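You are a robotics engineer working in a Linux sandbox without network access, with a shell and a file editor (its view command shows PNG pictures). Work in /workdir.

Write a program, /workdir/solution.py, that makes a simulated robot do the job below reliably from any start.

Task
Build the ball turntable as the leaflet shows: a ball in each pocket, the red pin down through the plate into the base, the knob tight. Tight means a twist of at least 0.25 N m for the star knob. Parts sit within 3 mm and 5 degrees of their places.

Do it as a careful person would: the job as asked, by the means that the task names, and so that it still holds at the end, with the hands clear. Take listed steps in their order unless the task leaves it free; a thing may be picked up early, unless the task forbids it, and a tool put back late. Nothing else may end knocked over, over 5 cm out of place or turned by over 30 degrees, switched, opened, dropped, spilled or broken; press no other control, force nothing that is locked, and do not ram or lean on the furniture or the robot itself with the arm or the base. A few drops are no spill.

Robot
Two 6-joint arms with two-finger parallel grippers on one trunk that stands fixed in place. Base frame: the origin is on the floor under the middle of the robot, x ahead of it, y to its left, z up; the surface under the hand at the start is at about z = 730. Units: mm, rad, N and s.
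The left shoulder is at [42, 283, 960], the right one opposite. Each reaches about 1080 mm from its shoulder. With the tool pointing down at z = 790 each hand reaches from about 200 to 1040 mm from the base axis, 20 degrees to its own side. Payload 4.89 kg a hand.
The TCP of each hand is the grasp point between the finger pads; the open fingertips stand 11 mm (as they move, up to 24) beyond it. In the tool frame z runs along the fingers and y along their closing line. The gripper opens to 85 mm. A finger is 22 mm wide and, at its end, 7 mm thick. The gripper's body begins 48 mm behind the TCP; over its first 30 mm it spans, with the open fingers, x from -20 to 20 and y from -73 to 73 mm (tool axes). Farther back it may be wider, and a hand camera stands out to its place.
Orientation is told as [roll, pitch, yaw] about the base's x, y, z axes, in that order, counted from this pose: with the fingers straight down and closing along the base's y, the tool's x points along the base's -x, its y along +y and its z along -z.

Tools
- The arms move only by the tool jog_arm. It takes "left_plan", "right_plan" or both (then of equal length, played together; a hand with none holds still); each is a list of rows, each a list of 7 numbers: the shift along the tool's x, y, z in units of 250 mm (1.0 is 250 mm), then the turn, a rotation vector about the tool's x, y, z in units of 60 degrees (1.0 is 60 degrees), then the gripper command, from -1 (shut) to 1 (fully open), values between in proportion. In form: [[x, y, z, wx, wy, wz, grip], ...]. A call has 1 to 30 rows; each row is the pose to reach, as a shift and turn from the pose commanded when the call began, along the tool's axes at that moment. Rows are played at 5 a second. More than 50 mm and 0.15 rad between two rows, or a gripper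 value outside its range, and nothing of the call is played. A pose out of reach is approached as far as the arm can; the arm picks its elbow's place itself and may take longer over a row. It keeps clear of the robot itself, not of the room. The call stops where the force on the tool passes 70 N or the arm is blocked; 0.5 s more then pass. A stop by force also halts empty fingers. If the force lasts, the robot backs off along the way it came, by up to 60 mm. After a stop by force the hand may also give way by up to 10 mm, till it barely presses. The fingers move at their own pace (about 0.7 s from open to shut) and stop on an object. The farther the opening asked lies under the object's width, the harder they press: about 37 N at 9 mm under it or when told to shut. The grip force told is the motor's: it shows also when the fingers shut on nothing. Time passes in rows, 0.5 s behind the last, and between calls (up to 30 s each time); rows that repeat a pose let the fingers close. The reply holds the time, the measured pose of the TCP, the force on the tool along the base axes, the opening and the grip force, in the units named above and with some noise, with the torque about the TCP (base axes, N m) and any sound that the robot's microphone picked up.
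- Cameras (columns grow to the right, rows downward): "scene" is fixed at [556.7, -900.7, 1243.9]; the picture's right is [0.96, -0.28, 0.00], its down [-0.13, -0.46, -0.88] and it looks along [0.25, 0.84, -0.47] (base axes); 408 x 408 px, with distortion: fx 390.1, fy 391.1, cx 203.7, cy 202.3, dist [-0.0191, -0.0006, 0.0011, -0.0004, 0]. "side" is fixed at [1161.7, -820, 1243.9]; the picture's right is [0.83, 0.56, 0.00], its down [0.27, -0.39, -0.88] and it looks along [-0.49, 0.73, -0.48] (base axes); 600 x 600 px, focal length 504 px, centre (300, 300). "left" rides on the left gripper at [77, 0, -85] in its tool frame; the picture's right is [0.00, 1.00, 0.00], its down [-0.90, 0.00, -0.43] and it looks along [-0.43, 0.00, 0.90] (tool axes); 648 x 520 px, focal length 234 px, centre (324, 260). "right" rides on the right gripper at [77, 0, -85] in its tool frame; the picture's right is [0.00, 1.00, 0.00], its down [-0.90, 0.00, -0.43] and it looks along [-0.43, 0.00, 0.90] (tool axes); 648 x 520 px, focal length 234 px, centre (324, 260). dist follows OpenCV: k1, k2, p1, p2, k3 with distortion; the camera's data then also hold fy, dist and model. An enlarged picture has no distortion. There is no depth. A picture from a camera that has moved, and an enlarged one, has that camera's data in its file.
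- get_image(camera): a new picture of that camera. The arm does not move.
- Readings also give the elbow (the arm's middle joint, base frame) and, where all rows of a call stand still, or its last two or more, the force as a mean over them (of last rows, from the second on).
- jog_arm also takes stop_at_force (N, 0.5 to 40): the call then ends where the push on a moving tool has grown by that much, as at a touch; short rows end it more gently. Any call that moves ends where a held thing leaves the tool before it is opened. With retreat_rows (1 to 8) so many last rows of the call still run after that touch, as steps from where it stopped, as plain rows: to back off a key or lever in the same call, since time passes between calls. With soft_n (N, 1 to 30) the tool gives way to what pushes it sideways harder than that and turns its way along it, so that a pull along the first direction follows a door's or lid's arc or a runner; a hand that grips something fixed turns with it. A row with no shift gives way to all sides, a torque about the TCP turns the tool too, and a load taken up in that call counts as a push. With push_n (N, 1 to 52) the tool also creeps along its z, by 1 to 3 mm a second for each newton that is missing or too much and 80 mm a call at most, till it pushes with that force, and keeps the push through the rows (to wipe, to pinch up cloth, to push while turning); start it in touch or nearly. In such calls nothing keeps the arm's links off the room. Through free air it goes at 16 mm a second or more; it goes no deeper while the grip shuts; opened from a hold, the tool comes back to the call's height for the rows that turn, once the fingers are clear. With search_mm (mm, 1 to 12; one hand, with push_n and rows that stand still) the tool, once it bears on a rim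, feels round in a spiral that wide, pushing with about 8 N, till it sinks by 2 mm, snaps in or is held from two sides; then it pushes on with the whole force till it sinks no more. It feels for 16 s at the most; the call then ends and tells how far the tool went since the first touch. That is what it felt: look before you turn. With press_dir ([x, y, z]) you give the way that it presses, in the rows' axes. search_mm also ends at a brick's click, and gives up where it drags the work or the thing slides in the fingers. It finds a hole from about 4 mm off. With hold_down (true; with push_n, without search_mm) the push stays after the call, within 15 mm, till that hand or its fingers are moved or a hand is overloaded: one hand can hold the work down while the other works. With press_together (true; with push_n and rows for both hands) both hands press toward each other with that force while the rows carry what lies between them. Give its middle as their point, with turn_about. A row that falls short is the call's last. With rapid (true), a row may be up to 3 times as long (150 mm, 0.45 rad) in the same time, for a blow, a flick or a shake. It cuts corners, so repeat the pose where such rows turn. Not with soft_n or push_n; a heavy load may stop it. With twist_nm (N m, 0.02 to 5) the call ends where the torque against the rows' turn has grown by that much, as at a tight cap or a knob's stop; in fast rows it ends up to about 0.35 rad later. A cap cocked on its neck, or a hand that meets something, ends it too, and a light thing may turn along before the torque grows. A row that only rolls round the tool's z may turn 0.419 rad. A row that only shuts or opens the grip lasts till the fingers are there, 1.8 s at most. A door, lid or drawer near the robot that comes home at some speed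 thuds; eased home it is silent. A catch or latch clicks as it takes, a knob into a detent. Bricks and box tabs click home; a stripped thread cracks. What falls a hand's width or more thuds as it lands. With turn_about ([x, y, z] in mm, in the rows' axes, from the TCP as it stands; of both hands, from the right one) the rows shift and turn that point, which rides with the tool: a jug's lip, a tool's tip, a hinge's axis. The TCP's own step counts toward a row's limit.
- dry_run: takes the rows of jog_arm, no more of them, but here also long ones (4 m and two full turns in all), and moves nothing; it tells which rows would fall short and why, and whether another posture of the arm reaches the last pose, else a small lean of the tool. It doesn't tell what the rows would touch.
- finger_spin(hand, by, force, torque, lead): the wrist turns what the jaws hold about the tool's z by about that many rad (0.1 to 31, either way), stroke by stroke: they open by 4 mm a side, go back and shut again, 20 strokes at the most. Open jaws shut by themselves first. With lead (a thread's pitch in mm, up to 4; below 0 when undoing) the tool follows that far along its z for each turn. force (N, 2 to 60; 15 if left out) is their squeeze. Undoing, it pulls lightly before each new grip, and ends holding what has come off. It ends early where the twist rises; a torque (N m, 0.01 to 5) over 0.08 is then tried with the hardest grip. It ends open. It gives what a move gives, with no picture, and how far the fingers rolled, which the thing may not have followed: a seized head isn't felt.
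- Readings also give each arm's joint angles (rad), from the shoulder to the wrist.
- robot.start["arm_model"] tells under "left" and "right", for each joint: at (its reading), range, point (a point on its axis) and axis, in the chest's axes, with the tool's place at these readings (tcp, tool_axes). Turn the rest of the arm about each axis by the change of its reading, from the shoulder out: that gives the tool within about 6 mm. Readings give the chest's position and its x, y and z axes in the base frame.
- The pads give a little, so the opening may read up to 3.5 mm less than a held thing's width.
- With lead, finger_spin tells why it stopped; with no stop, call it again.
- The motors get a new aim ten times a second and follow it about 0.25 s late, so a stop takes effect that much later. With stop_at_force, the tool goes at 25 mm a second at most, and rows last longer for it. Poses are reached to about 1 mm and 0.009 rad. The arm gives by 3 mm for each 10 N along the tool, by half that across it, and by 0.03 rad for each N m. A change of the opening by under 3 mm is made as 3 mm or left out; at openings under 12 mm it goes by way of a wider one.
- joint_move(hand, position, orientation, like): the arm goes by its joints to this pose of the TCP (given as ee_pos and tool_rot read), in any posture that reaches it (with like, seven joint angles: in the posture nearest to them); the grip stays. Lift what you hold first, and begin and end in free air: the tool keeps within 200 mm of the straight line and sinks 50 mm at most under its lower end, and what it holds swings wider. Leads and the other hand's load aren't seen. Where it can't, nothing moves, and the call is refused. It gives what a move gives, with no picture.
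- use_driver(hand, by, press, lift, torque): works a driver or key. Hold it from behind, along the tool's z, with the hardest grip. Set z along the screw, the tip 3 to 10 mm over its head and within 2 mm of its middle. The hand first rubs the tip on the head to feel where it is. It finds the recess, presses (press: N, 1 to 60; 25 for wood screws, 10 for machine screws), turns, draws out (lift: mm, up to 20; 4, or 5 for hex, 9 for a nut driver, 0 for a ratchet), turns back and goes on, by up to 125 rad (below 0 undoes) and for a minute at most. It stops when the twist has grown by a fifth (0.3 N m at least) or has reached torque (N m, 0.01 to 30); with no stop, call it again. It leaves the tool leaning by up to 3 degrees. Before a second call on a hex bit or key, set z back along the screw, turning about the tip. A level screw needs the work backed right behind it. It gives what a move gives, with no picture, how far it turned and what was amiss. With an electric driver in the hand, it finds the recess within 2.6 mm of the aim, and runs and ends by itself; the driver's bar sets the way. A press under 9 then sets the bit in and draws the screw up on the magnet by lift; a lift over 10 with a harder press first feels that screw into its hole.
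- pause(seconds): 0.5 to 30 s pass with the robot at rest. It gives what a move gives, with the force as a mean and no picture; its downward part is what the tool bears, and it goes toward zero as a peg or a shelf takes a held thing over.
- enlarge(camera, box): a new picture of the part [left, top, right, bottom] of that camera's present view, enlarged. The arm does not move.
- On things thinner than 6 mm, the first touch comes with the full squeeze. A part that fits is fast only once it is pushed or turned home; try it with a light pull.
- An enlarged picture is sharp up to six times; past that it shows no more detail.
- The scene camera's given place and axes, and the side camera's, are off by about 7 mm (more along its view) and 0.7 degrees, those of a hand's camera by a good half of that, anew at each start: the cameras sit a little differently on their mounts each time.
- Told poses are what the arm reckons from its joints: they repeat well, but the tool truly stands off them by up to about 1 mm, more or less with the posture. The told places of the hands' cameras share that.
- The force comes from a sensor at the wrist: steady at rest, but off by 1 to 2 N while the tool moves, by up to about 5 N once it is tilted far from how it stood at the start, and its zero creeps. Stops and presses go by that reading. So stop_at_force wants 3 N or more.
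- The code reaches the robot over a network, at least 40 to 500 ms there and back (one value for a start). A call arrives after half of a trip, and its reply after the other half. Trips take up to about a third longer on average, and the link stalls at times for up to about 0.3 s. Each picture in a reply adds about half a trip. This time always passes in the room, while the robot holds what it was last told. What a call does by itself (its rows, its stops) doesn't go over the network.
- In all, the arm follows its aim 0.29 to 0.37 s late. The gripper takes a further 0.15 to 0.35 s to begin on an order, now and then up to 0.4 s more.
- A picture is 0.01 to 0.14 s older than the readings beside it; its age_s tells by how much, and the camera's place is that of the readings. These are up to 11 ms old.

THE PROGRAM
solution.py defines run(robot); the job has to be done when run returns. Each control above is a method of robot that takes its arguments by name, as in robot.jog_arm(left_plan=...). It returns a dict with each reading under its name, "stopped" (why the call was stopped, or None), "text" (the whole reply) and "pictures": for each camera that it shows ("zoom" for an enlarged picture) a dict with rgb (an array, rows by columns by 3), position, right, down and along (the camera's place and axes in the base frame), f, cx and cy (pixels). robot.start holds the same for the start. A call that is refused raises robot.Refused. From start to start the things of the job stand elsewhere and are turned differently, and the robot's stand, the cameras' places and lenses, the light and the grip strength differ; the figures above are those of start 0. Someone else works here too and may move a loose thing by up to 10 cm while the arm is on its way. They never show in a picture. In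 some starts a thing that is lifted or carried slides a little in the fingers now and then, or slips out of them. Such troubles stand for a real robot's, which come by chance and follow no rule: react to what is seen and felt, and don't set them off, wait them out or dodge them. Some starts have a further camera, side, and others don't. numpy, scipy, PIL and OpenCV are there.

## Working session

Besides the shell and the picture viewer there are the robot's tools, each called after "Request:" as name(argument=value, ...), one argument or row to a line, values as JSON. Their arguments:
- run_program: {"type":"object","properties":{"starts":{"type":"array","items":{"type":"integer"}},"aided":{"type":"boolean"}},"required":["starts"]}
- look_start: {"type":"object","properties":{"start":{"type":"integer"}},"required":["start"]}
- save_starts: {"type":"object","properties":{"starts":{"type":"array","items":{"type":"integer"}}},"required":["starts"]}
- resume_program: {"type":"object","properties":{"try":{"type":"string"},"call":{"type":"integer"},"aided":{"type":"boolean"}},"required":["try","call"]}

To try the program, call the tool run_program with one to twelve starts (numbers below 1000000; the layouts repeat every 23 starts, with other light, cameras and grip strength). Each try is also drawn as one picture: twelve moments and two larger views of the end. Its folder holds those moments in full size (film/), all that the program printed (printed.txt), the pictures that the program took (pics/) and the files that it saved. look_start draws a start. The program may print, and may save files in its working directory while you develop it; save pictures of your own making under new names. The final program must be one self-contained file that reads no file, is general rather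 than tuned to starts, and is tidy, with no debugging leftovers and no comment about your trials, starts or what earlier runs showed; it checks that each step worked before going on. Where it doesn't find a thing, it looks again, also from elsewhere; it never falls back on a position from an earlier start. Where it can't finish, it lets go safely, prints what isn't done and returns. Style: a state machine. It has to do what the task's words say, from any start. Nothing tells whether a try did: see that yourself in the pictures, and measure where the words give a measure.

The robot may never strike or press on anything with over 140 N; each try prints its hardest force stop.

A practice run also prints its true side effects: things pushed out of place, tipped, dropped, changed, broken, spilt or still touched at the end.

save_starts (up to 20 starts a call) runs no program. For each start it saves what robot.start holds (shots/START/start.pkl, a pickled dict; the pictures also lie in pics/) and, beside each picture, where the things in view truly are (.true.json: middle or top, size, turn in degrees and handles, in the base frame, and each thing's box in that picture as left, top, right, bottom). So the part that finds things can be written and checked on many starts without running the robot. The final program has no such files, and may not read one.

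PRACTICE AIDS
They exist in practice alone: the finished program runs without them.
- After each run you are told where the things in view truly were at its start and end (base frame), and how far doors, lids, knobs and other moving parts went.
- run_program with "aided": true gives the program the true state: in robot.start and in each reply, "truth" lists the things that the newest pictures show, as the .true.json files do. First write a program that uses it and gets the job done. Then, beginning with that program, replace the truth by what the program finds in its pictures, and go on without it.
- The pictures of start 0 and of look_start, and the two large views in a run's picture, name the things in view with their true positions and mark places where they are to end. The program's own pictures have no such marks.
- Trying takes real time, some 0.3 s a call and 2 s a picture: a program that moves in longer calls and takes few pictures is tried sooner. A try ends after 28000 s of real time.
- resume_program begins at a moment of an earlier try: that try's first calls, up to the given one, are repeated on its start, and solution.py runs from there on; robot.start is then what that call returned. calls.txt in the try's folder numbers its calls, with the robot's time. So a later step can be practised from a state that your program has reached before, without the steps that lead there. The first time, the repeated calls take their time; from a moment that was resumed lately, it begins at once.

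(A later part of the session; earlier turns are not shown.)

```bash
cd /workdir && cat src/10_geometry.py src/20_hand.py src/30_parts.py
```

```text
"""Builds the ball turntable: cage, eight balls, plate, index pin, washer, star knob.

The program is a state machine (class Job). It sees with the two hand cameras, which it
first calibrates on the turntable's base. Lengths are in mm, angles in rad, forces in N.
"""
from dataclasses import dataclass, field, replace
from itertools import product

import cv2
import numpy as np
from scipy import ndimage
from scipy.spatial import KDTree
from scipy.spatial.transform import Rotation


class Setback(Exception):
    """A step did not work; the job looks again and goes on from what it sees."""


# ---------------------------------------------------------------------------- geometry

UP = np.array([0.0, 0.0, 1.0])
POINTING_DOWN = np.diag([-1.0, 1.0, -1.0])
DEG = np.pi / 180
TABLE = 730.0
CRUISE = 850.0          # TCP height at which the fingers pass over everything on the table


def length(vector):
    return np.linalg.norm(vector, axis=-1)


def unit(vector):
    return vector / np.maximum(length(vector), 1e-9)[..., None]


def wrap(angle, period=2 * np.pi):
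    return (angle + period / 2) % period - period / 2


def heading(angle):
    """The level unit vector(s) at this angle from the x axis."""
    return np.stack([np.cos(angle), np.sin(angle), np.zeros_like(angle)], axis=-1)


def bearing(vector):
    return np.arctan2(vector[..., 1], vector[..., 0])


def apart(a, b):
    """Distance as seen from above."""
    return length((a - b)[..., :2])


def at_height(point, z):
    return np.array([point[0], point[1], z])


def turn(rotation_vector):
    return cv2.Rodrigues(np.asarray(rotation_vector, float))[0]


def turn_vector(matrix):
    return Rotation.from_matrix(matrix).as_rotvec()


def swing(a, b):
    """Rotation vector of the shortest turn that takes direction a to direction b."""
    axis = np.cross(a, b)
    return unit(axis) * np.arctan2(length(axis), a @ b)


def tool_rotation(yaw, lean=0.0, towards=0.0):
    """Fingers down at this yaw, then leaned so that they point towards a bearing."""
    return turn(lean * heading(towards - np.pi / 2)) @ turn(yaw * UP) @ POINTING_DOWN


def circle(radius, z=0.0, count=48, centre=(0.0, 0.0)):
    angles = np.linspace(0, 2 * np.pi, count, endpoint=False)
    return radius * heading(angles) + [centre[0], centre[1], z]


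@dataclass
class Pose:
    pos: np.ndarray
    rot: np.ndarray = field(default_factory=lambda: np.eye(3))

    @property
    def axis(self):
        return self.rot[:, 2]

    @property
    def yaw(self):
        return bearing(self.rot[:, 0])

    def outer(self, points):
        return self.pos + points @ self.rot.T

    def inner(self, points):
        return (points - self.pos) @ self.rot

    def inverse(self):
        return Pose(-self.pos @ self.rot, self.rot.T)

    def shifted(self, shift):
        return Pose(self.pos + shift, self.rot)

    def raised_to(self, z):
        return Pose(at_height(self.pos, max(z, self.pos[2])), self.rot)

    def __matmul__(self, other):
        return Pose(self.outer(other.pos), self.rot @ other.rot)


def upright(point, yaw=0.0):
    return Pose(np.array(point, float), turn(yaw * UP))


# ---------------------------------------------------------------------------- arms

FULL_OPENING = 85.0
HALF_PAD = 11.0
CAMERA = np.array([77.0, 0.0, -85.0])
CAMERA_AXES = np.array([[0.0, 1.0, 0.0], [-0.9026, 0.0, -0.4305], [-0.4305, 0.0, 0.9026]]).T
ROW_SHIFT, ROW_TURN, ROWS_A_CALL = 45.0, 0.14, 20
WRIST_ROLL = 2.9
SPARE_REACH = 8.0


def fingertip(opening):
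    """How far the fingertips stand beyond the TCP; the linkage moves them on an arc."""
    return np.sqrt(57.5 ** 2 - (opening / 2 - 5.7) ** 2) - 33.0


def gripper_boxes(opening):
    """The hand as boxes in the tool frame: their low corners and their high corners."""
    pad, tip = opening / 2, fingertip(opening)
    finger = [[-HALF_PAD, pad, tip - 5, HALF_PAD, pad + 8, tip],
              [-HALF_PAD, pad, tip - 38, HALF_PAD, pad + 14, tip - 5],
              [-16, pad, tip - 46, 16, pad + 22, tip - 36],
              [-20, pad - 3, tip - 64, 20, min(pad + 42, 75), tip - 44]]
    mirrored = [[x0, -y1, z0, x1, -y0, z1] for x0, y0, z0, x1, y1, z1 in finger]
    body = [[-20, -75, -100, 20, 75, -40], [-42, -45, -290, 42, 45, -75],
            [60, -17, -122, 108, 17, -74]]
    boxes = np.array(finger + mirrored + body)
    return boxes[:, :3], boxes[:, 3:]


def box_corners(low, high):
    pick = np.indices((2, 2, 2)).reshape(3, -1).T.astype(bool)
    return np.where(pick, high[:, None], low[:, None])


class Hand:
    """One arm with its gripper, force sensor and camera."""

    def __init__(self, robot, name):
        self.robot, self.name = robot, name
        self.mount_error = np.zeros(6)      # of the camera: shift in mm, turn in mrad
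        self.frame_error = np.zeros(3)      # told position minus true position
        self.read(robot.start)
        self.aim, self.fixes = self.pose, 1
        self.opening = 0.0 if self.grip_force > 5 else min(self.width, FULL_OPENING)
        self.measure_links(robot.start)
        self.side = np.sign(self.shoulder[1])
        frame = robot.start["pictures"][name]
        self.frame_size, self.focal = np.array(frame["rgb"].shape[1::-1]), frame["f"]

    def measure_links(self, start):
        model = start["arm_model"][self.name]
        points, axes = np.array(model["point"]), np.array(model["axis"])
        across = axes[1]
        self.shoulder = points[0] + start["chest position"]
        self.arm_length = sum(length(np.cross(points[b] - points[a], across))
                              for a, b in ((1, 3), (3, 4)))
        self.side_step = (points[5] - points[0]) @ across
        self.wrist_link = abs((points[6] - points[5]) @ axes[5])
        self.tool_length = abs((model["tcp"] - points[5]) @ axes[6])

    def read(self, reply):
        told = Rotation.from_euler("xyz", reply[self.name + "_tool_rot"]).as_matrix()
        self.pose = Pose(np.array(reply[self.name + "_ee_pos"]) - self.frame_error,
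                         told @ POINTING_DOWN)
        self.force = np.array(reply[self.name + "_ft_force"])
        self.width = reply[self.name + "_width"]
        self.grip_force = reply[self.name + "_grip_force"]

    def set_errors(self, mount_error, frame_error):
        shift = self.frame_error - frame_error
        self.pose, self.aim = self.pose.shifted(shift), self.aim.shifted(shift)
        self.mount_error, self.frame_error = mount_error, frame_error

    def outward(self, point):
        """Bearing of the arm's plane when its wrist is over this point."""
        reach = point - self.shoulder
        return bearing(reach) - np.arcsin(self.side_step / max(length(reach[:2]), 150.0))

    def posture(self, pose):
        """The end of the forearm and the roll of the wrist for a pose of the tool."""
        wrist = pose.pos - self.tool_length * pose.axis
        across = heading(self.outward(wrist) + np.pi / 2)
        forward = unit(np.cross(pose.axis, across))
        roll = np.arctan2(-forward @ pose.rot[:, 1], -forward @ pose.rot[:, 0])
        return wrist - self.side_step * across - self.wrist_link * forward, roll

    def spare_reach(self, pose):
        return self.arm_length - length(self.posture(pose)[0] - self.shoulder)

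    def reaches(self, pose, spare=SPARE_REACH):
        return self.spare_reach(pose) >= spare and abs(self.posture(pose)[1]) <= WRIST_ROLL

    def margin_at(self, point):
        """The reach to spare with the fingers leaned far out towards this point."""
        outward = self.outward(point)
        return self.spare_reach(Pose(point, tool_rotation(outward, 45 * DEG, outward)))

    def within_reach(self, pose):
        """The pose, drawn in level towards the shoulder as far as the arm needs."""
        inward = -unit(at_height(pose.pos - self.shoulder, 0.0))
        for _ in range(4):
            pose = pose.shifted(inward * max(0.0, SPARE_REACH / 2 - self.spare_reach(pose)))
        return pose

    def lean_and_yaw(self, pose):
        """Orientation as a lean and a yaw, the yaw counted the way the wrist has to turn."""
        lean = swing(-UP, pose.axis)
        yaw = bearing(-(turn(-lean) @ pose.rot)[:, 0])
        joints = self.outward(pose.pos) + self.posture(pose)[1]
        return lean, joints + wrap(yaw - joints)

    def line(self, start, goal, step):
        """Poses along a straight line, one for each row."""
        (lean0, yaw0), (lean1, yaw1) = self.lean_and_yaw(start), self.lean_and_yaw(goal)
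        angle = length(lean1 - lean0) + abs(yaw1 - yaw0)
        count = int(max(length(goal.pos - start.pos) / step, angle / ROW_TURN)) + 1
        return [self.within_reach(Pose(
            start.pos + s * (goal.pos - start.pos),
            turn(lean0 + s * (lean1 - lean0)) @ tool_rotation(yaw0 + s * (yaw1 - yaw0))))
            for s in np.arange(1, count + 1) / count]

    def play(self, poses, **options):
        """Runs the poses as rows. Returns why the robot stopped early, or None."""
        grip = 2 * self.opening / FULL_OPENING - 1
        for first in range(0, len(poses), ROWS_A_CALL):
            part = poses[first:first + ROWS_A_CALL]
            steps = [self.aim.inverse() @ pose for pose in part]
            rows = [[*map(float, step.pos / 250), *map(float, turn_vector(step.rot) / (60 * DEG)),
                     grip] for step in steps]
            reply = self.robot.jog_arm(**{self.name + "_plan": rows}, **options)
            self.aim = part[-1]
            self.follow(reply, lost_track=bool(reply["stopped"]) or "push_n" in options)
            if reply["stopped"]:
                return reply["stopped"]
        return None

    def follow(self, reply, lost_track):
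        """Keeps `aim` at the pose that the robot was last commanded to.

        Rows count from that pose, and the readings only scatter round it, so they are averaged.
        """
        self.read(reply)
        shift = self.pose.pos - self.aim.pos
        twist = turn_vector(self.pose.rot @ self.aim.rot.T)
        if lost_track or length(shift) > 2.0 or length(twist) > 0.02:
            self.aim, self.fixes = self.pose, 0
        elif length(self.force) < 3.0:
            self.fixes = min(self.fixes + 1, 8)
            self.aim = Pose(self.aim.pos + shift / self.fixes,
                            turn(twist / self.fixes) @ self.aim.rot)

    def move(self, *goals, step=ROW_SHIFT, **options):
        """Goes through the goals in straight lines. Returns why it stopped early, or None."""
        poses = [self.aim]
        for goal in goals:
            poses += self.line(poses[-1], goal, step)
            poses.append(poses[-1])
        return self.play(poses[1:], **options)

    def travel(self, goal, height=CRUISE, step=ROW_SHIFT):
        """Goes up to a safe height, across, and down to the goal."""
        stops = [self.within_reach(end.raised_to(height)) for end in (self.aim, goal)
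                 if end.pos[2] < height - 3]
        stopped = self.move(*stops, goal, step=step)
        if stopped:
            raise Setback(f"the {self.name} arm was stopped: {stopped}")

    def weigh(self):
        """The downward pull on the tool at rest."""
        self.play([self.aim] * 3)
        return -self.force[2]

    def press(self, poses, force, **options):
        """Runs the poses while the tool pushes straight down with this force."""
        down = [float(value) for value in -UP @ self.aim.rot]
        return self.play(poses, push_n=force, press_dir=down, **options)

    def set_opening(self, opening):
        self.opening = opening
        self.play([self.aim] * 4)

    def rise(self, height=CRUISE):
        """Straight up, gently at first."""
        if self.aim.pos[2] < height - 3:
            first = min(height, self.aim.pos[2] + 10)
            self.move(self.within_reach(self.aim.raised_to(first)), step=10.0)
            self.move(self.within_reach(self.aim.raised_to(height)))

    def park(self):
        place = Pose(self.shoulder + [460.0, self.side * 20.0, 50.0], tool_rotation(0.0))
        if length(self.aim.pos - place.pos) > 10:
            self.travel(place)

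    def viewpoint(self, target, distance, roll=0.0, lean=0.0, aside=0.0):
        """A reachable pose from which the camera sees the target clear of the fingers."""
        sight = unit(np.array([-np.tan(22 * DEG), np.tan(aside), 1.0]))
        outward = self.outward(target)
        for lean in np.arange(lean, 50 * DEG, 3 * DEG):
            rot = tool_rotation(outward + roll, lean, outward)
            pose = Pose(target - rot @ (CAMERA + distance * sight), rot).raised_to(CRUISE)
            if self.reaches(pose):
                break
        return self.within_reach(pose)

    def look(self, box):
        """A picture of this part [left, top, right, bottom] of the camera's view."""
        reply = self.robot.enlarge(camera=self.name, box=[int(edge) for edge in box])
        return View(self, reply["pictures"]["zoom"])

    def inspect(self, points, margin, distance=200.0, roll=0.0, lean=0.0, aside=0.0):
        """Goes to a viewpoint and takes a picture of these points."""
        self.travel(self.viewpoint(np.atleast_2d(points).mean(axis=0), distance, roll, lean, aside))
        return self.look_at(points, margin)

    def look_at(self, points, margin):
        """A picture enlarged round these points."""
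        size = self.frame_size
        seen = (self.pose @ Pose(CAMERA, CAMERA_AXES)).inner(np.atleast_2d(points))
        depth = np.maximum(seen[:, 2:], 30.0)
        pixels = size / 2 + self.focal * seen[:, :2] / depth
        border = self.focal * margin / depth * length(seen)[:, None] / depth
        low, high = (pixels - border).min(axis=0), (pixels + border).max(axis=0)
        half = size / 2 * np.clip(np.max((high - low) / size), 1 / 6, 0.9)
        centre = np.clip((low + high) / 2, half, size - half)
        return self.look([*(centre - half), *(centre + half)])


# ---------------------------------------------------------------------------- parts
# A part's frame has its origin in the middle of its foot and z up its axis.

BASE_TOP = 20.0
SPINDLE_TOP = 76.0
BALL_RADIUS = 9.5
POCKETS = circle(41.0, count=8)
INDEX_HOLE = np.array([65.2, 0.0, 0.0])
CAGE_DISC, PLATE_DISC, PLATE_HUB = 6.0, 8.0, 24.0
WASHER_THICKNESS = 4.0
PIN_SHAFT, PIN_LENGTH = 36.6, 58.6
PLATE_SEAT = BASE_TOP + 2 * BALL_RADIUS
PIN_SEAT = PLATE_SEAT + PLATE_DISC - PIN_SHAFT
WASHER_SEAT = PLATE_SEAT + PLATE_HUB
KNOB_SEAT = WASHER_SEAT + WASHER_THICKNESS

# The red marks beside the index holes, as radii and heights.
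BASE_MARK = [(radius, BASE_TOP) for radius in (72.4, 73.1, 73.8)]
SIDE_MARK = [(75.0, z) for z in (6.0, 10.0, 14.0)]
PLATE_MARK = [(radius, PLATE_DISC) for radius in (72.4, 73.1, 73.8)]

# Weights on red, green and blue: what the inside of an outline has more of than the outside.
BRIGHT = np.array([1.0, 1.0, 1.0]) / 3
RED = np.array([1.0, -0.5, -0.5])
GREEN = np.array([-0.5, 1.0, -0.5])
YELLOW = np.array([0.5, 0.5, -1.0])
STEEL = np.array([-0.5, 0.0, 1.5])
STEEL_ON_GREEN = np.array([1.0, 0.0, 0.0])


@dataclass
class Outline:
    """A closed line on a part along which a picture shows an edge."""
    points: np.ndarray
    contrast: np.ndarray = None     # None: lighter or darker
    shown: np.ndarray = True


def facing(points, eye):
    """Where the wall of a round part faces the eye."""
    return np.sum(unit(points * [1, 1, 0]) * unit(eye - points), axis=1) > 0.2


def disc(radius, bottom, top, contrast, eye, count=72):
    foot = circle(radius, bottom, count)
    return [Outline(circle(radius, top, count), contrast),
            Outline(foot, contrast, facing(foot, eye))]


def silhouette(points, eye, count=60):
    """The line round a convex body, given by points on it, as the eye sees it."""
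    rays = (points - eye) @ turn(swing(UP, unit(points.mean(axis=0) - eye)))
    flat = (1000 * rays[:, :2] / rays[:, 2:]).astype(np.float32)
    hull = cv2.convexHull(flat, returnPoints=False)[:, 0]
    hull = np.append(hull, hull[0])
    along = np.append(0, np.cumsum(length(np.diff(flat[hull], axis=0))))
    stations = np.linspace(0, along[-1], count, endpoint=False)
    return np.stack([np.interp(stations, along, points[hull, k]) for k in range(3)], axis=1)


def base_rim(eye):
    rim = circle(75.0, BASE_TOP, 72)
    return Outline(rim, GREEN, ~facing(rim, eye))


def base_outlines(eye):
    return [Outline(circle(48.15, BASE_TOP, 90), STEEL_ON_GREEN),
            Outline(circle(33.95, BASE_TOP, 72), -STEEL_ON_GREEN), base_rim(eye)]


def cage_outlines(eye):
    cream = YELLOW + BRIGHT / 3
    pockets = [Outline(circle(9.53, CAGE_DISC, 14, pocket), -cream) for pocket in POCKETS]
    return disc(56.0, 0.0, CAGE_DISC, cream, eye) + pockets


def plate_outlines(eye):
    hub = Outline(circle(19.85, PLATE_HUB - 1.2, 24))
    return disc(74.9, 0.3, PLATE_DISC - 0.3, BRIGHT, eye) + [hub]


def ball_outlines(eye):
    centre = BALL_RADIUS * UP
    ring = circle(BALL_RADIUS, 0.0, 72) @ turn(swing(UP, unit(centre - eye))).T
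    return [Outline(centre + ring, BRIGHT)]


def pin_outlines(eye):
    top = circle(7.0, PIN_LENGTH, 30)
    wall = [circle(8.45, z) for z in (PIN_SHAFT, PIN_LENGTH - 2.2)]
    head = silhouette(np.vstack(wall + [top]), eye)
    shaft = silhouette(np.vstack([circle(5.0, 2.1), circle(5.0, PIN_SHAFT)]), eye, 40)
    return [Outline(head, RED), Outline(top, BRIGHT, facing(top, eye)),
            Outline(shaft, shown=shaft[:, 2] < 26)]


def washer_outlines(eye):
    foot, bore = circle(17.95, 0.5, 60), circle(8.3, 0.5, 36)
    far_side = facing(bore, -eye)
    return [Outline(circle(17.75, 3.75, 60)), Outline(foot, YELLOW, facing(foot, eye)),
            Outline(circle(8.55, 3.75, 36), shown=~far_side), Outline(bore, shown=far_side)]


def star(z):
    angles = np.linspace(0, 2 * np.pi, 72, endpoint=False)
    return (22.08 + 1.71 * np.cos(6 * angles))[:, None] * heading(angles) + z * UP


def knob_outlines(eye):
    steepness = (eye[2] - 19) / max(length(eye[:2]), 1.0)
    near, far = (star(24.5), star(13.7)) if steepness > 0 else (star(13.7), star(24.5))
    boss = circle(11.8, 0.5, 40)
    from_below, past_star = steepness < -0.3, steepness < 0.65
    lines = [Outline(near, shown=(abs(steepness) > 0.3) | facing(near, eye)),
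             Outline(far, None if past_star else -BRIGHT, facing(far, eye)),
             Outline(boss, shown=from_below | (past_star & facing(boss, eye))),
             Outline(circle(5.2, 0.6, 24), -BRIGHT, from_below)]
    if abs(steepness) < 0.65:
        grip = silhouette(np.vstack([near, far]), eye, 90)
        neck = silhouette(np.vstack([boss, boss + 13 * UP]), eye)
        bare = (1.5 < neck[:, 2]) & (neck[:, 2] < 12 - 20 * max(steepness, 0))
        lines += [Outline(grip, shown=np.abs(grip[:, 2] - 19) < 4.5), Outline(neck, shown=bare)]
    return lines


@dataclass(frozen=True, eq=False)
class Part:
    """What is known of a part beforehand."""
    name: str
    outlines: callable
    profile: tuple              # cylinders that it is made of: radius, bottom, top
    cue: Outline                # a level rim that gives it away from afar
    period: float = 0.0         # of its outlines round the axis; 0 if they are round
    foot: float = 0.0           # over the table, where it waits
    rests: tuple = (0, 12, 24, 36)      # tilts in degrees that it may lie at after a fall
    width: float = 0.0          # between the fingers
    grip_height: float = 0.0
    grip_depths: tuple = ()     # of the fingertips beyond that point: the least and the best
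    grip_floor: float = 0.0     # the fingers stay above this height

    @property
    def radius(self):
        return max(radius for radius, _, _ in self.profile)

    @property
    def height(self):
        return max(top for _, _, top in self.profile)

    @property
    def cue_height(self):
        return self.cue.points[0, 2]


BASE = Part("base", base_outlines, ((75, 0, BASE_TOP), (8, BASE_TOP, 67), (5, 67, SPINDLE_TOP)),
            Outline(circle(75, BASE_TOP, 240), GREEN))
SPINDLE = replace(BASE, name="spindle", profile=BASE.profile[1:])
CAGE = Part("cage", cage_outlines, ((56, 0, CAGE_DISC), (15, CAGE_DISC, 18)),
            Outline(circle(56, 5, 180), YELLOW), period=45 * DEG,
            width=30, grip_height=13, grip_depths=(3, 6), grip_floor=8)
PLATE = Part("plate", plate_outlines, ((75, 0, PLATE_DISC), (20, PLATE_DISC, PLATE_HUB)),
             Outline(circle(75, 6, 240), BRIGHT),
             width=40, grip_height=17, grip_depths=(3.5, 7), grip_floor=10)
BALL = Part("ball", ball_outlines, ((BALL_RADIUS, 0, 2 * BALL_RADIUS),),
            Outline(circle(7.5, BALL_RADIUS), STEEL),
            width=19, grip_height=BALL_RADIUS, grip_depths=(3.2, 6.5), grip_floor=2)
PIN = Part("pin", pin_outlines, ((5, 0, PIN_SHAFT), (8.5, PIN_SHAFT, PIN_LENGTH)),
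           Outline(circle(10, 47), RED), rests=(0, 70, 85),
           width=17, grip_height=51, grip_depths=(2, 11), grip_floor=38)
WASHER = Part("washer", washer_outlines, ((18, 0, WASHER_THICKNESS),),
              Outline(circle(18, 3.8)), foot=16,
              width=36, grip_height=2, grip_depths=(0.55, 6), grip_floor=-4.5)
KNOB = Part("knob", knob_outlines, ((12, 0, 13), (24, 13, 25), (12, 25, 27)),
            Outline(star(24.5)), period=60 * DEG, rests=(0, 53, 90, 180),
            width=43.5, grip_height=19, grip_depths=(2, 9), grip_floor=6)


@dataclass(eq=False)
class Thing:
    """A part where it was seen."""
    part: Part
    pose: Pose
    support: float = 1.0    # share of its outlines that the pictures bore out

    @property
    def middle(self):
        return self.pose.outer(self.part.height / 2 * UP)

    @property
    def grip_point(self):
        return self.pose.outer(self.part.grip_height * UP)

    @property
    def cue_point(self):
        return self.pose.outer(self.part.cue_height * UP)

    @property
    def rims(self):
        return self.pose.outer(np.vstack([circle(radius, z, 16)
                                          for radius, *ends in self.part.profile for z in ends]))

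    @property
    def bottom(self):
        """The height of its lowest point."""
        return self.rims[:, 2].min()

    @property
    def fallen(self):
        """Whether it lies otherwise than such a part waits."""
        return self.pose.axis[2] < 0.9999 or abs(self.pose.pos[2] - TABLE - self.part.foot) > 0.1

    def settled(self):
        """The thing exactly level, and on the table or its stand, if it is nearly so."""
        if self.pose.axis[2] < np.cos(4 * DEG):
            return self
        foot = self.middle - self.part.height / 2 * UP
        for level in (TABLE, TABLE + self.part.foot):
            if abs(foot[2] - level) < 2:
                foot[2] = level
        return replace(self, pose=upright(foot, self.pose.yaw))
```

```bash
cd /workdir && cat src/50_table.py src/60_plan.py src/65_bench.py
```

```text
# ---------------------------------------------------------------------------- the table

CELL = 2.0
MAP = np.stack(np.meshgrid(np.arange(360, 1160, CELL), np.arange(-640, 640, CELL), [TABLE],
                           indexing="ij"), axis=-1)[:, :, 0]


def cells(points):
    """Where points are on the map, as column and row."""
    return (points - MAP[0, 0])[..., 1::-1] / CELL


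def rim_scores(part, views, foot):
    """For each cell of the map, how well the edges round it match the part's rim."""
    rim, signed = part.cue.points, part.cue.contrast is not None
    directions, seen = np.zeros(MAP.shape[:2], complex), np.zeros(MAP.shape[:2])
    for view in views:
        image = view.colours(MAP + (foot + part.cue_height) * UP)
        slopes = np.gradient(image, axis=0) + 1j * np.gradient(image, axis=1)
        slope = slopes @ part.cue.contrast if signed else np.sqrt(slopes ** 2 @ BRIGHT)
        seen += np.isfinite(slope)
        slope = np.nan_to_num(slope)
        slope /= np.abs(slope) + 0.05
        directions += slope if signed else slope ** 2
    directions /= seen + 0.5

    half = int((length(rim[:, :2]).max() + 4) / CELL) + 2
    scores = []
    for yaw in np.arange(0, part.period, 10 * DEG) if part is KNOB else [0.0]:
        points = (rim[:, 0] + 1j * rim[:, 1]) * np.exp(1j * yaw) / CELL
        normals = np.exp(1j * np.angle(1j * (np.roll(points, -1) - np.roll(points, 1))))
        kernel = np.zeros((2 * half + 1,) * 2, complex)
        indices = tuple(np.round(axis).astype(int) + half for axis in (points.real, points.imag))
        np.add.at(kernel, indices, (normals if signed else normals ** 2) / len(points))
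        kernel = ndimage.gaussian_filter(kernel, 0.7)
        scores.append(cv2.filter2D(directions.real, -1, kernel.real)
                      + cv2.filter2D(directions.imag, -1, kernel.imag))
    return np.max(scores, axis=0)


def gleam(views, foot):
    """How much brighter than its surroundings a colourless spot is, as a steel ball is."""
    centre, gleams = foot + BALL_RADIUS * UP, []
    spot = np.vstack([circle(radius, count=12) for radius in (1.5, 3.5, 5.5)])
    for view in views:
        square = turn(swing(UP, unit(view.camera.pos - centre))).T
        inside = view.colours(centre + spot @ square)
        around = view.colours(centre + circle(14.0, count=24) @ square)
        if np.isfinite(inside).all() and np.isfinite(around).all():
            tint = abs(np.median(inside[:, 0] - inside[:, 2]))
            gleams.append(np.quantile(inside @ BRIGHT, 0.8) - np.quantile(around[:, 2], 0.7)
                          - max(0.0, 2 * tint - 0.4))
    return np.median(gleams) if gleams else 0.0


def emptiness(view, foot):
    """Over 1 where a pocket shows its far wall, cream and in shade; near 0 where a ball hides it.

    It is nan where the view can't tell.
    """
    sight = unit(foot - view.camera.pos)
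    if not np.cos(55 * DEG) < -sight[2] < np.cos(18 * DEG):
        return np.nan
    far = heading(bearing(sight) + np.radians(np.arange(-24, 25, 6)))
    cues = np.stack([YELLOW, BRIGHT], axis=1)
    wall, floor, middle, cage = (view.colours(foot + points) @ cues for points in (
        BALL_RADIUS * far + 4.5 * UP, circle(1.5, count=9), circle(2.0, BALL_RADIUS, 9),
        circle(13.0, CAGE_DISC, 24)))
    if not np.isfinite(wall + floor + middle).all() or np.isfinite(cage[:, 0]).sum() < 12:
        return np.nan
    steel = min(np.median(floor[:, 0]), np.median(middle[:, 0]))
    wall, cage = np.median(wall, axis=0), np.nanquantile(cage, 0.7, axis=0)
    return (wall[0] - steel) / max(0.1, cage[0] - steel) + (cage[1] - wall[1]) / 2


def peaks(scores, window, least):
    """The indices of the local maxima, the highest first."""
    tops = np.argwhere((scores == ndimage.maximum_filter(scores, window)) & (scores > least))
    return tops[np.argsort(-scores[tuple(tops.T)])]


def find(part, views, known, count):
    """Such parts waiting on the table, away from the things that are known; the surest first."""
    scores = rim_scores(part, views, part.foot)
    for thing in known:
        scores[apart(MAP, thing.pose.pos) < thing.part.radius + 0.5 * part.radius] = 0
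    found = []
    for i, j in peaks(scores, 9, 0.08)[:count + 7]:
        foot = MAP[i, j] + part.foot * UP
        showing = [view for view in views if view.shows(foot + part.cue_height * UP)]
        if showing:
            found.append(locate(part, showing, upright(foot), 4.5))
            if part is BALL:
                found[-1].support += 0.3 * gleam(showing, foot) - 0.15
    return sorted((thing for thing in found if thing.support > 0.33), key=lambda t: -t.support)


def suspects(part, views, known, remoteness):
    """Places, the likeliest first, where a fallen part may have the middle of its cue.

    The map `remoteness` tells how far each cell is from where the work goes on.
    """
    heights = np.arange(4.0, 66.0, 6.0)
    scores = np.array([rim_scores(part, views, z - part.cue_height) for z in heights])
    for thing in known:
        if thing.part is part:
            scores[:, apart(MAP, thing.pose.pos) < 1.5 * part.radius] = 0
    scores /= 1 + (remoteness / 150) ** 2
    window = (2 * len(heights), 15, 15)
    return [MAP[i, j] + heights[k] * UP for k, i, j in peaks(scores, window, 0.1)]


def floor_map(things):
    """For each cell of the map, the height up to which the things fill the room over it."""
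    floor = np.full(MAP.shape[:2], TABLE, np.float32)
    for thing in things:
        for radius, _, top in thing.part.profile if thing.pose.axis[2] > 0.99 else ():
            under = apart(MAP, thing.pose.pos) < radius - 3
            floor[under] = np.maximum(floor[under], thing.pose.pos[2] + top)
    return floor


def above(floor, points):
    """Whether all of the points are about on or over the floor."""
    return np.all(points[..., 2] > sample(floor, cells(points), TABLE) - 4, axis=-1)


def fallen_guesses(part, views, place, floor):
    """For each way that a part may lie, the pose near the place that suits the edges best."""
    fields = [edge_directions(view, place) for view in views]
    leans = [turn(tilt * DEG * heading(angle)) for tilt in part.rests
             for angle in np.arange(0, 360, 12 if tilt % 180 else 360) * DEG]
    guesses = []
    for rot in (lean @ spin for lean in leans for spin in spins(part, 15 * DEG)):
        thing = Thing(part, Pose(place - part.cue_height * rot[:, 2], rot))
        lift = max(-14.0, TABLE - thing.bottom)
        shifts, scores = grid(10.0, 2.0, np.arange(lift, max(lift, 14.0) + 1, 2.0)), 0.0
        for view, directions in zip(views, fields):
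            points, normals, _ = view.trace(part.outlines, thing.pose)
            seen = sample(directions, view.project(thing.pose.outer(points) + shifts[:, None]), 0.0)
            scores += np.einsum("spk,pk->s", seen, doubled(normals)) / len(points)
        scores *= above(floor, thing.rims + shifts[:, None])
        guesses.append((scores.max(), thing.pose.shifted(shifts[scores.argmax()])))
    return [pose for _, pose in sorted(guesses, key=lambda guess: -guess[0])]


def locate_fallen(part, views, place, floor):
    """Finds a part, however it lies on the floor, that has the middle of its cue near the place."""
    found = []
    if part is BALL:
        found.append(locate_ball(views, upright(place - BALL_RADIUS * UP), 6.0, np.arange(-8.0, 9)))
    else:
        for pose in fallen_guesses(part, views, place, floor)[:12]:
            for reach in (4.0, 2.0):
                pose, support = fit(part.outlines, views, pose, ANY_WAY, reach, pose.rot,
                                    part.cue_height)
            found.append(Thing(part, pose, support))
    for thing in found:
        thing.support *= above(floor, thing.rims)
    return max(found, key=lambda thing: thing.support)


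def surface(thing):
    """Points on the top and sides of a thing."""
    if thing.part is BALL:
        rings = [circle(BALL_RADIUS * np.cos(a), BALL_RADIUS * (1 + np.sin(a)), 30)
                 for a in np.linspace(0, np.pi / 2, 8)]
        return thing.pose.pos + np.vstack(rings)
    rings = []
    for radius, bottom, top in thing.part.profile:
        rings += [circle(radius, z, int(2.5 * radius) + 6) for z in np.arange(top, bottom, -4.0)]
        rings += [circle(r, top, int(1.5 * r) + 4) for r in np.arange(radius - 4, 0, -4.0)]
    return thing.pose.outer(np.vstack(rings))


def clutter_map(view, things):
    """For each pixel: 1 on something unknown, -1 on the bare table, 0 where it can't be told."""
    colours = np.log(view.rgb + 10)
    brightness = colours @ BRIGHT
    tints = colours - brightness[..., None]
    grey = (length(tints) < 0.15) & (view.clear > 0)
    if not grey.any():
        return np.zeros_like(view.clear)
    odd = length(tints - np.median(tints[grey], axis=0)) > 0.16
    odd |= brightness > np.median(brightness[grey]) + 0.6
    verdict = np.where(odd, 1, -1).astype(np.float32) * view.clear
    for thing in things:
        for radius, bottom, top in thing.part.profile:
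            rims = np.vstack([circle(radius + 2, bottom - 1, 24), circle(radius + 2, top + 1, 24)])
            view.paint(verdict, thing.pose.outer(rims))
    return verdict


def clutter(views, things):
    """Points in everything on the table that is not a part, carved out with the views."""
    verdicts = [clutter_map(view, things) for view in views]
    points, layers = MAP.reshape(-1, 3), []
    for z in np.arange(2.0, 36.0, 4.0):
        said = np.array([sample(verdict, view.project(points + z * UP), 0.0)
                         for view, verdict in zip(views, verdicts)])
        points = points[(said.max(axis=0) > 0.5) & (said.min(axis=0) > -0.5)]
        if not len(points):
            break
        layers.append(points + z * UP)
    return np.vstack(layers or [np.zeros((0, 3))])


# ---------------------------------------------------------------------------- planning grips

YAWS = np.arange(0, 360, 10) * DEG
LEANS = np.arange(0, 46, 5) * DEG
MOST_LEAN = 50.5 * DEG
NUDGES = (55.0, 30.0)
STROKES = np.radians([270, 120, 90, 60])


def clearance(pose, openings, obstacles):
    """The gap between the obstacle points and the hand, at any of these openings.

    It is 30 mm at the most, and zero where they as good as touch.
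    """
    local, gap = pose.inner(obstacles), 30.0
    for opening in openings:
        for low, high in zip(*gripper_boxes(opening)):
            gap = length(local - np.clip(local, low, high)).min(initial=gap)
            if gap < 0.5:
                return 0.0
    return gap


def lowest(pose, opening):
    return pose.outer(box_corners(*gripper_boxes(opening)))[..., 2].min()


def open_for(part):
    """The opening with which the fingers come down round a part."""
    return part.width + (12.0 if part is BALL else 18.0)


def let_go_of(part):
    return part.width + (4.5 if part is BALL else 10.0)


def cheapest(options, extra_cost):
    """The best of (cost, option) pairs, where a costly check may add to each cost; or None."""
    best, best_cost = None, np.inf
    for cost, option in sorted(options, key=lambda pair: pair[0]):
        if cost >= best_cost:
            break
        cost += extra_cost(option)
        if cost < best_cost:
            best, best_cost = option, cost
    return best


def effort(hand, pose):
    """A cost that prefers fingers straight down, a relaxed wrist and elbow, and the near arm."""
    lean = np.arccos(min(1.0, -pose.axis[2])) / DEG
    return (lean / 5 + max(0.0, lean - 40) ** 2 / 50 + 0.5 * hand.posture(pose)[1] ** 2
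            + max(0.0, 25 - hand.spare_reach(pose)) / 10
            + (min(0.0, hand.side * pose.pos[1]) / 150) ** 2)


def workable(hand, pose):
    return (-pose.axis[2] > np.cos(MOST_LEAN) and hand.reaches(pose)
            and hand.reaches(pose.raised_to(CRUISE), SPARE_REACH / 2))


def grip_rotations(hand, thing):
    """Turns of the tool in which the fingers close across the thing's axis, and about level."""
    outward = hand.outward(thing.grip_point)
    if thing.part is BALL:
        return [tool_rotation(yaw, lean, outward) for yaw in outward + YAWS for lean in LEANS]
    yaws = np.arange(15, 360, 30) * DEG if thing.part is KNOB else outward - thing.pose.yaw + YAWS
    rotations = [thing.pose.rot @ tool_rotation(yaw, lean, yaw)
                 for yaw in yaws for lean in np.arange(-180, 180, 5) * DEG]
    return [rot for rot in rotations if -rot[2, 2] > np.cos(MOST_LEAN) and abs(rot[2, 1]) < 0.3]


def depth_over(normal, height, rot, sideways, opening):
    """How far the fingertips can pass a point that is `height` over a floor with this normal."""
    slope_x, slope_y, slope_z = normal @ rot
    room = height - HALF_PAD * abs(slope_x) - sideways * slope_x - (opening / 2 + 8) * abs(slope_y)
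    return room / -slope_z if slope_z < 0 else np.inf


def grip_poses(hand, thing):
    """Poses of the tool that would hold the thing, each with a cost.

    The camera must not see the pin end on, or the head hides the shaft. A washer that lies
    flat is so thin that the fingertips have to go right down to what it lies on.
    """
    part, point = thing.part, thing.grip_point
    least, best = part.grip_depths
    floors = [(thing.pose.axis, part.grip_height - part.grip_floor)]
    if thing.fallen:
        floors.append((UP, point[2] - thing.bottom - (0.0 if part is WASHER else 1.0)))
    offsets = [0, -4, 4, -7.5, 7.5] if thing.fallen or part in (BALL, WASHER) else [0]
    for rot, sideways in product(grip_rotations(hand, thing), offsets):
        depth = min(best, *(depth_over(*floor, rot, sideways, open_for(part)) for floor in floors))
        pose = Pose(point - rot @ [sideways, 0.0, fingertip(part.width) - depth], rot)
        end_on = unit(pose.outer(CAMERA) - point) @ thing.pose.axis > np.cos(22 * DEG)
        if depth >= least and not (part is PIN and end_on) and workable(hand, pose):
            yield effort(hand, pose) + sideways ** 2 / 8 + best - depth, pose


def can_stand(held):
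    """Whether a part that is held like this can be stood upright."""
    return -held.axis[2] > np.cos(MOST_LEAN)


def release_poses(hand, part, held, foot):
    """Poses of the tool that stand the held part at `foot`, or else lay it on its side there."""
    outward, rest = hand.outward(foot), Pose(np.zeros(3))
    if part is BALL:
        centre = held.outer(BALL_RADIUS * UP)
        rotations = [tool_rotation(yaw, lean, outward)
                     for yaw in outward + YAWS for lean in LEANS[:6]]
        poses = [Pose(foot + BALL_RADIUS * UP - rot @ centre, rot) for rot in rotations]
    else:
        if not can_stand(held):
            side = np.cross(held.axis, [0.0, -np.sign(held.axis[0]), 0.0]) @ held.rot
            rest = Pose((part.width / 2 + 4) * UP, turn(swing(side - 0.12 * UP, UP)))
        poses = [upright(foot, yaw) @ rest @ held.inverse() for yaw in np.arange(0, 360, 5) * DEG]
    return [pose for pose in poses if workable(hand, pose)]


def plan_release(hand, part, held, foot, obstacles, preference=lambda pose: 0.0):
    """The pose in which to let the held part go at `foot`; or None.

    Where the fingers have no room at the very bottom, it is let go from just above.
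    """
    drops = np.arange(0.0, 12.5, 1.5) if part in (BALL, WASHER) else [0.0]
    rated = [(effort(hand, pose) + preference(pose), pose)
             for pose in release_poses(hand, part, held, foot)]
    obstacles = obstacles[apart(obstacles, foot) < 150]

    def extra_cost(pose):
        bottom = lowest(pose, part.width)
        near = obstacles[obstacles[:, 2] > bottom - 3]
        gap = clearance(pose, (let_go_of(part), part.width), near)
        return np.inf if gap < 0.7 or bottom < TABLE - 3 else 2 * max(0.0, 2.5 - gap)

    return cheapest([(cost + 1.5 * drop, pose.shifted(drop * UP))
                     for cost, pose in rated for drop in drops], extra_cost)


def plan_grip(hands, thing, obstacles, destination, suits):
    """A hand and a pose to take the thing with, such that it can go to the destination; or None.

    `suits` tells whether a pose of the part in the tool's frame will do.
    """
    part = thing.part
    near = obstacles[apart(obstacles, thing.grip_point) < 140]
    onward = {}

    def onward_cost(hand, held):
        key = (hand.name, 0 if part is BALL else tuple(held.axis.round(2)))
        if key not in onward:
            release = plan_release(hand, part, held, destination, obstacles)
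            onward[key] = effort(hand, release) + 50 * (not can_stand(held)) if release else np.inf
        return onward[key]

    def extra_cost(option):
        hand, pose = option
        cost = onward_cost(hand, pose.inverse() @ thing.pose)
        if cost == np.inf or lowest(pose, open_for(part)) < TABLE + 1.5:
            return np.inf
        gap = clearance(pose, (open_for(part), part.width), near)
        way_down = [pose.shifted(z * UP) for z in (12, 24, 36)]
        if not (gap and all(clearance(stop, [open_for(part)], near) for stop in way_down)):
            return np.inf
        return cost + max(0.0, 7 - gap) ** 2 / 2

    options = [(cost, (hand, pose)) for hand in hands for cost, pose in grip_poses(hand, thing)
               if suits(pose.inverse() @ thing.pose)]
    return cheapest(options, extra_cost)


def arc(pose, centre, angle, step=ROW_TURN):
    """Poses, one for each row, that turn the tool about the upright line through the centre."""
    count = int(abs(angle) / step) + 1
    return [upright(centre, angle * row / count) @ Pose(-centre) @ pose
            for row in range(1, count + 1)]


def plan_stroke(hand, part, foot, angle, yaw=None):
    """A grip on a part that stands at `foot`, and how much of the angle it can turn the part by.

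    Where the arm doesn't reach with the fingers straight down, they lean, and strokes are short.
    Half way through the stroke the tool has this yaw, or else faces outward.
    """
    yaw = hand.outward(foot) if yaw is None else yaw
    for longest, lean in product(STROKES, LEANS[:7]):
        sweep = np.clip(angle, -longest, longest)
        rot = tool_rotation(yaw - sweep / 2, lean, yaw - sweep / 2)
        room = depth_over(UP, part.grip_height - part.grip_floor - 1, rot, 0.0, part.width)
        behind = fingertip(part.width) - min(room, part.grip_depths[1])
        start = Pose(foot + part.grip_height * UP - behind * rot[:, 2], rot)
        if all(workable(hand, pose) for pose in [start] + arc(start, foot, sweep)):
            return start, sweep
    raise Setback(f"the {part.name} is too far away to be turned")


def plan_nudge(hands, thing, obstacles):
    """A hand, and poses between which its shut fingers push the thing into the open; or None."""
    body, nearest, options = surface(thing), KDTree(obstacles), []
    obstacles = obstacles[apart(obstacles, thing.middle) < 200]
    for angle, far in product(YAWS, NUDGES):
        way = heading(angle)
        room = [nearest.query(body + share * far * way)[0].min() for share in (0.25, 0.5, 1.0)]
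        rear = body[body @ way < np.min(body @ way) + 3].mean(axis=0)
        for hand, side, lean in product(hands, (-1, 1), np.radians([0, -20, 20])):
            rot = turn(lean * way) @ tool_rotation(angle + side * np.pi / 2)
            tips = at_height(rear - 14 * way, TABLE + 2 + HALF_PAD * abs(np.sin(lean)))
            start = Pose(tips - fingertip(0.0) * rot[:, 2], rot)
            end = start.shifted(far * way)
            if min(room) > 1.2 and workable(hand, start) and workable(hand, end):
                cost = effort(hand, start) - min(room[-1], 30) + 4 * way[0]
                options.append((cost, (hand, start, end)))

    def extra_cost(option):
        hand, start, end = option
        gap = min(clearance(pose, [0.0], obstacles) for pose in [start] + hand.line(start, end, 10))
        return 0.0 if gap > 1.5 else np.inf

    return cheapest(options, extra_cost)


# ---------------------------------------------------------------------------- what is where

FLAT = np.array([5.0, 5.0, 0.0, 0.0, 0.0, 0.0])
SEATS = {CAGE: BASE_TOP, BALL: BASE_TOP, PLATE: PLATE_SEAT, PIN: PIN_SEAT, WASHER: WASHER_SEAT,
         KNOB: KNOB_SEAT}


class Bench:
    """The turntable as far as it is built, and what else is on the table."""

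    def __init__(self):
        self.base = None
        self.fitted = {}            # part: thing, for all but the balls
        self.filled = set()         # numbers of the pockets with a ball
        self.loose = []             # things that wait on the table
        self.doubted = []           # things that could not be taken where they seemed to be
        self.emptied = []           # things as they stood before they were taken
        self.clutter = np.zeros((0, 3))

    def missing(self, part):
        """How many of this part are yet to be fitted."""
        return len(POCKETS) - len(self.filled) if part is BALL else int(part not in self.fitted)

    def waiting(self, part):
        return [thing for thing in self.loose if thing.part is part]

    def on_spindle(self, height):
        return self.base.pose.pos + height * UP

    def seat(self, part):
        """Where the foot of a part is to be."""
        return self.base.pose.outer(SEATS[part] * UP + (INDEX_HOLE if part is PIN else 0.0))

    def pocket(self, number):
        return at_height(self.fitted[CAGE].pose.outer(POCKETS[number]), TABLE + BASE_TOP)

    def next_pocket(self):
        """The number of the farthest empty pocket; the fingers lean most there, and need room."""
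        empty = set(range(len(POCKETS))) - self.filled
        return max(empty, key=lambda number: length(self.pocket(number)))

    def rims(self):
        """Points round the turntable, to frame a picture."""
        rings = [circle(BASE.radius, z, 12) for z in (0.0, PLATE_SEAT + PLATE_DISC)]
        return self.base.pose.outer(np.vstack(rings))

    def things(self):
        balls = [Thing(BALL, upright(self.pocket(number))) for number in self.filled]
        return [self.base, *self.fitted.values(), *balls, *self.loose]

    def obstacles(self, but=None, discount=0.0):
        """Points to keep clear of. The clutter seems higher than it is; `discount` lowers it."""
        surfaces = [surface(thing) for thing in self.things() if thing is not but]
        return np.vstack([self.clutter - discount * UP] + surfaces)

    def remoteness(self):
        """For each cell of the map, how far it is from where the table is known to be."""
        sure = [thing for thing in self.loose if thing.support > 0.55]
        known = np.vstack([thing.rims for thing in (self.base, *self.emptied, *sure)])
        unknown = np.ones(MAP.shape[:2], np.uint8)
        cv2.fillConvexPoly(unknown, cv2.convexHull(cells(known).astype(np.int32)), 0)
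        return CELL * ndimage.distance_transform_edt(unknown)

    def free_spot(self, part):
        """A bare place on the table, if it can be on the robot's side of the turntable."""
        spots = MAP[::4, ::4][self.remoteness()[::4, ::4] < 8]
        room = KDTree(self.obstacles()[:, :2]).query(spots[:, :2])[0]
        handy = self.base.pose.pos - 150 * heading(bearing(self.base.pose.pos))
        return spots[np.argmax(np.minimum(room, part.radius + 45) - 0.05 * apart(spots, handy))]

    def in_doubt(self, thing):
        return any(doubt.part is thing.part and apart(doubt.middle, thing.middle) < 6
                   for doubt in self.doubted)

    def lacks(self, part):
        """Whether fewer of this part are known to wait than are yet to be fitted."""
        return sum(not self.in_doubt(thing) for thing in self.waiting(part)) < self.missing(part)

    def see_table(self, views):
        """Finds the parts that wait on the table."""
        self.loose = []
        for part in (CAGE, PLATE, PIN, WASHER, KNOB, BALL):
            count = self.missing(part)
            found = find(part, views, self.things(), count) if count else []
            self.loose += [thing for thing in found if not self.in_doubt(thing)][:count]

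    def see_clutter(self, views):
        """Finds what else is in the way. What a thing rests on hides the room round it."""
        points = clutter(views, self.things())
        for thing in self.loose:
            if thing.bottom > TABLE + 5:
                points = points[(apart(points, thing.grip_point) > 39) | (points[:, 2] < TABLE + 5)]
        self.clutter = points

    def outlines(self, eye):
        """The outlines of what is built so far that are centred on the spindle."""
        if PLATE in self.fitted:
            top, lines = PLATE_SEAT, plate_outlines(eye - PLATE_SEAT * UP)[:2]
        elif CAGE in self.fitted:
            top, lines = BASE_TOP, cage_outlines(eye - BASE_TOP * UP)[:2]
        else:
            return base_outlines(eye)
        lines = [Outline(line.points + top * UP, line.contrast, line.shown) for line in lines]
        return lines if PLATE in self.fitted else lines + [base_rim(eye)]

    def see_turntable(self, views, guess=None):
        """Brings the place of the turntable up to date."""
        guess = self.base.pose if guess is None else Pose(guess, self.base.pose.rot)
        seen = locate(BASE, views, guess, 12.0, FLAT, self.outlines)
        if seen.support < 0.35:
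            raise Setback("the turntable is not where it was")
        shift = seen.pose.pos - self.base.pose.pos
        for thing in (self.base, *self.fitted.values()):
            thing.pose = thing.pose.shifted(shift)

    def see_hole(self, views, thing):
        """Brings up to date how the base or the plate is turned."""
        pose = red_mark(views, thing.pose, BASE_MARK if thing is self.base else PLATE_MARK)
        if pose is None:
            raise Setback(f"the hole in the {thing.part.name} is not in sight")
        thing.pose = pose

    def see_side_mark(self, views):
        """The same for the base under the plate, if the mark on its side shows."""
        self.base.pose = red_mark(views, self.base.pose, SIDE_MARK) or self.base.pose

    def cage_outlines(self, eye):
        """The cage's outlines, with those of the balls where they hide their pockets."""
        top, foot, *pockets = cage_outlines(eye)
        for number in self.filled:
            ball, = ball_outlines(eye - POCKETS[number])
            pockets[number] = Outline(POCKETS[number] + ball.points[::4], -YELLOW)
        return [top, foot, *pockets]

    def see_cage(self, views):
        """Brings up to date how the cage is turned."""
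        seen = locate(CAGE, views, self.fitted[CAGE].pose, 3.0, outlines=self.cage_outlines)
        if seen.support < 0.35:
            raise Setback("the cage is not where it was")
        self.fitted[CAGE] = seen

    def see_pockets(self, views):
        """Brings up to date which pockets have a ball. Returns the numbers of those in sight."""
        self.see_cage(views)
        for view in views:
            view.hide(Thing(SPINDLE, self.base.pose))
        in_sight = set()
        for number in range(len(POCKETS)):
            verdicts = np.array([emptiness(view, self.pocket(number)) for view in views])
            if np.isfinite(verdicts).any():
                in_sight.add(number)
                (self.filled.add if np.nanmean(verdicts) < 0.65 else self.filled.discard)(number)
        return in_sight

    def see_seated(self, part, views):
        """Whether the part is on its seat; if so, it counts as fitted."""
        seen = locate(part, views, upright(self.seat(part)), 4.0, ANY_WAY)
        if seen.support < 0.42 or length((seen.pose.pos - self.seat(part)) / [2.5, 2.5, 2.0]) > 1:
            return False
        self.fitted[part] = Thing(part, upright(self.seat(part), seen.pose.yaw))
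        return True
```

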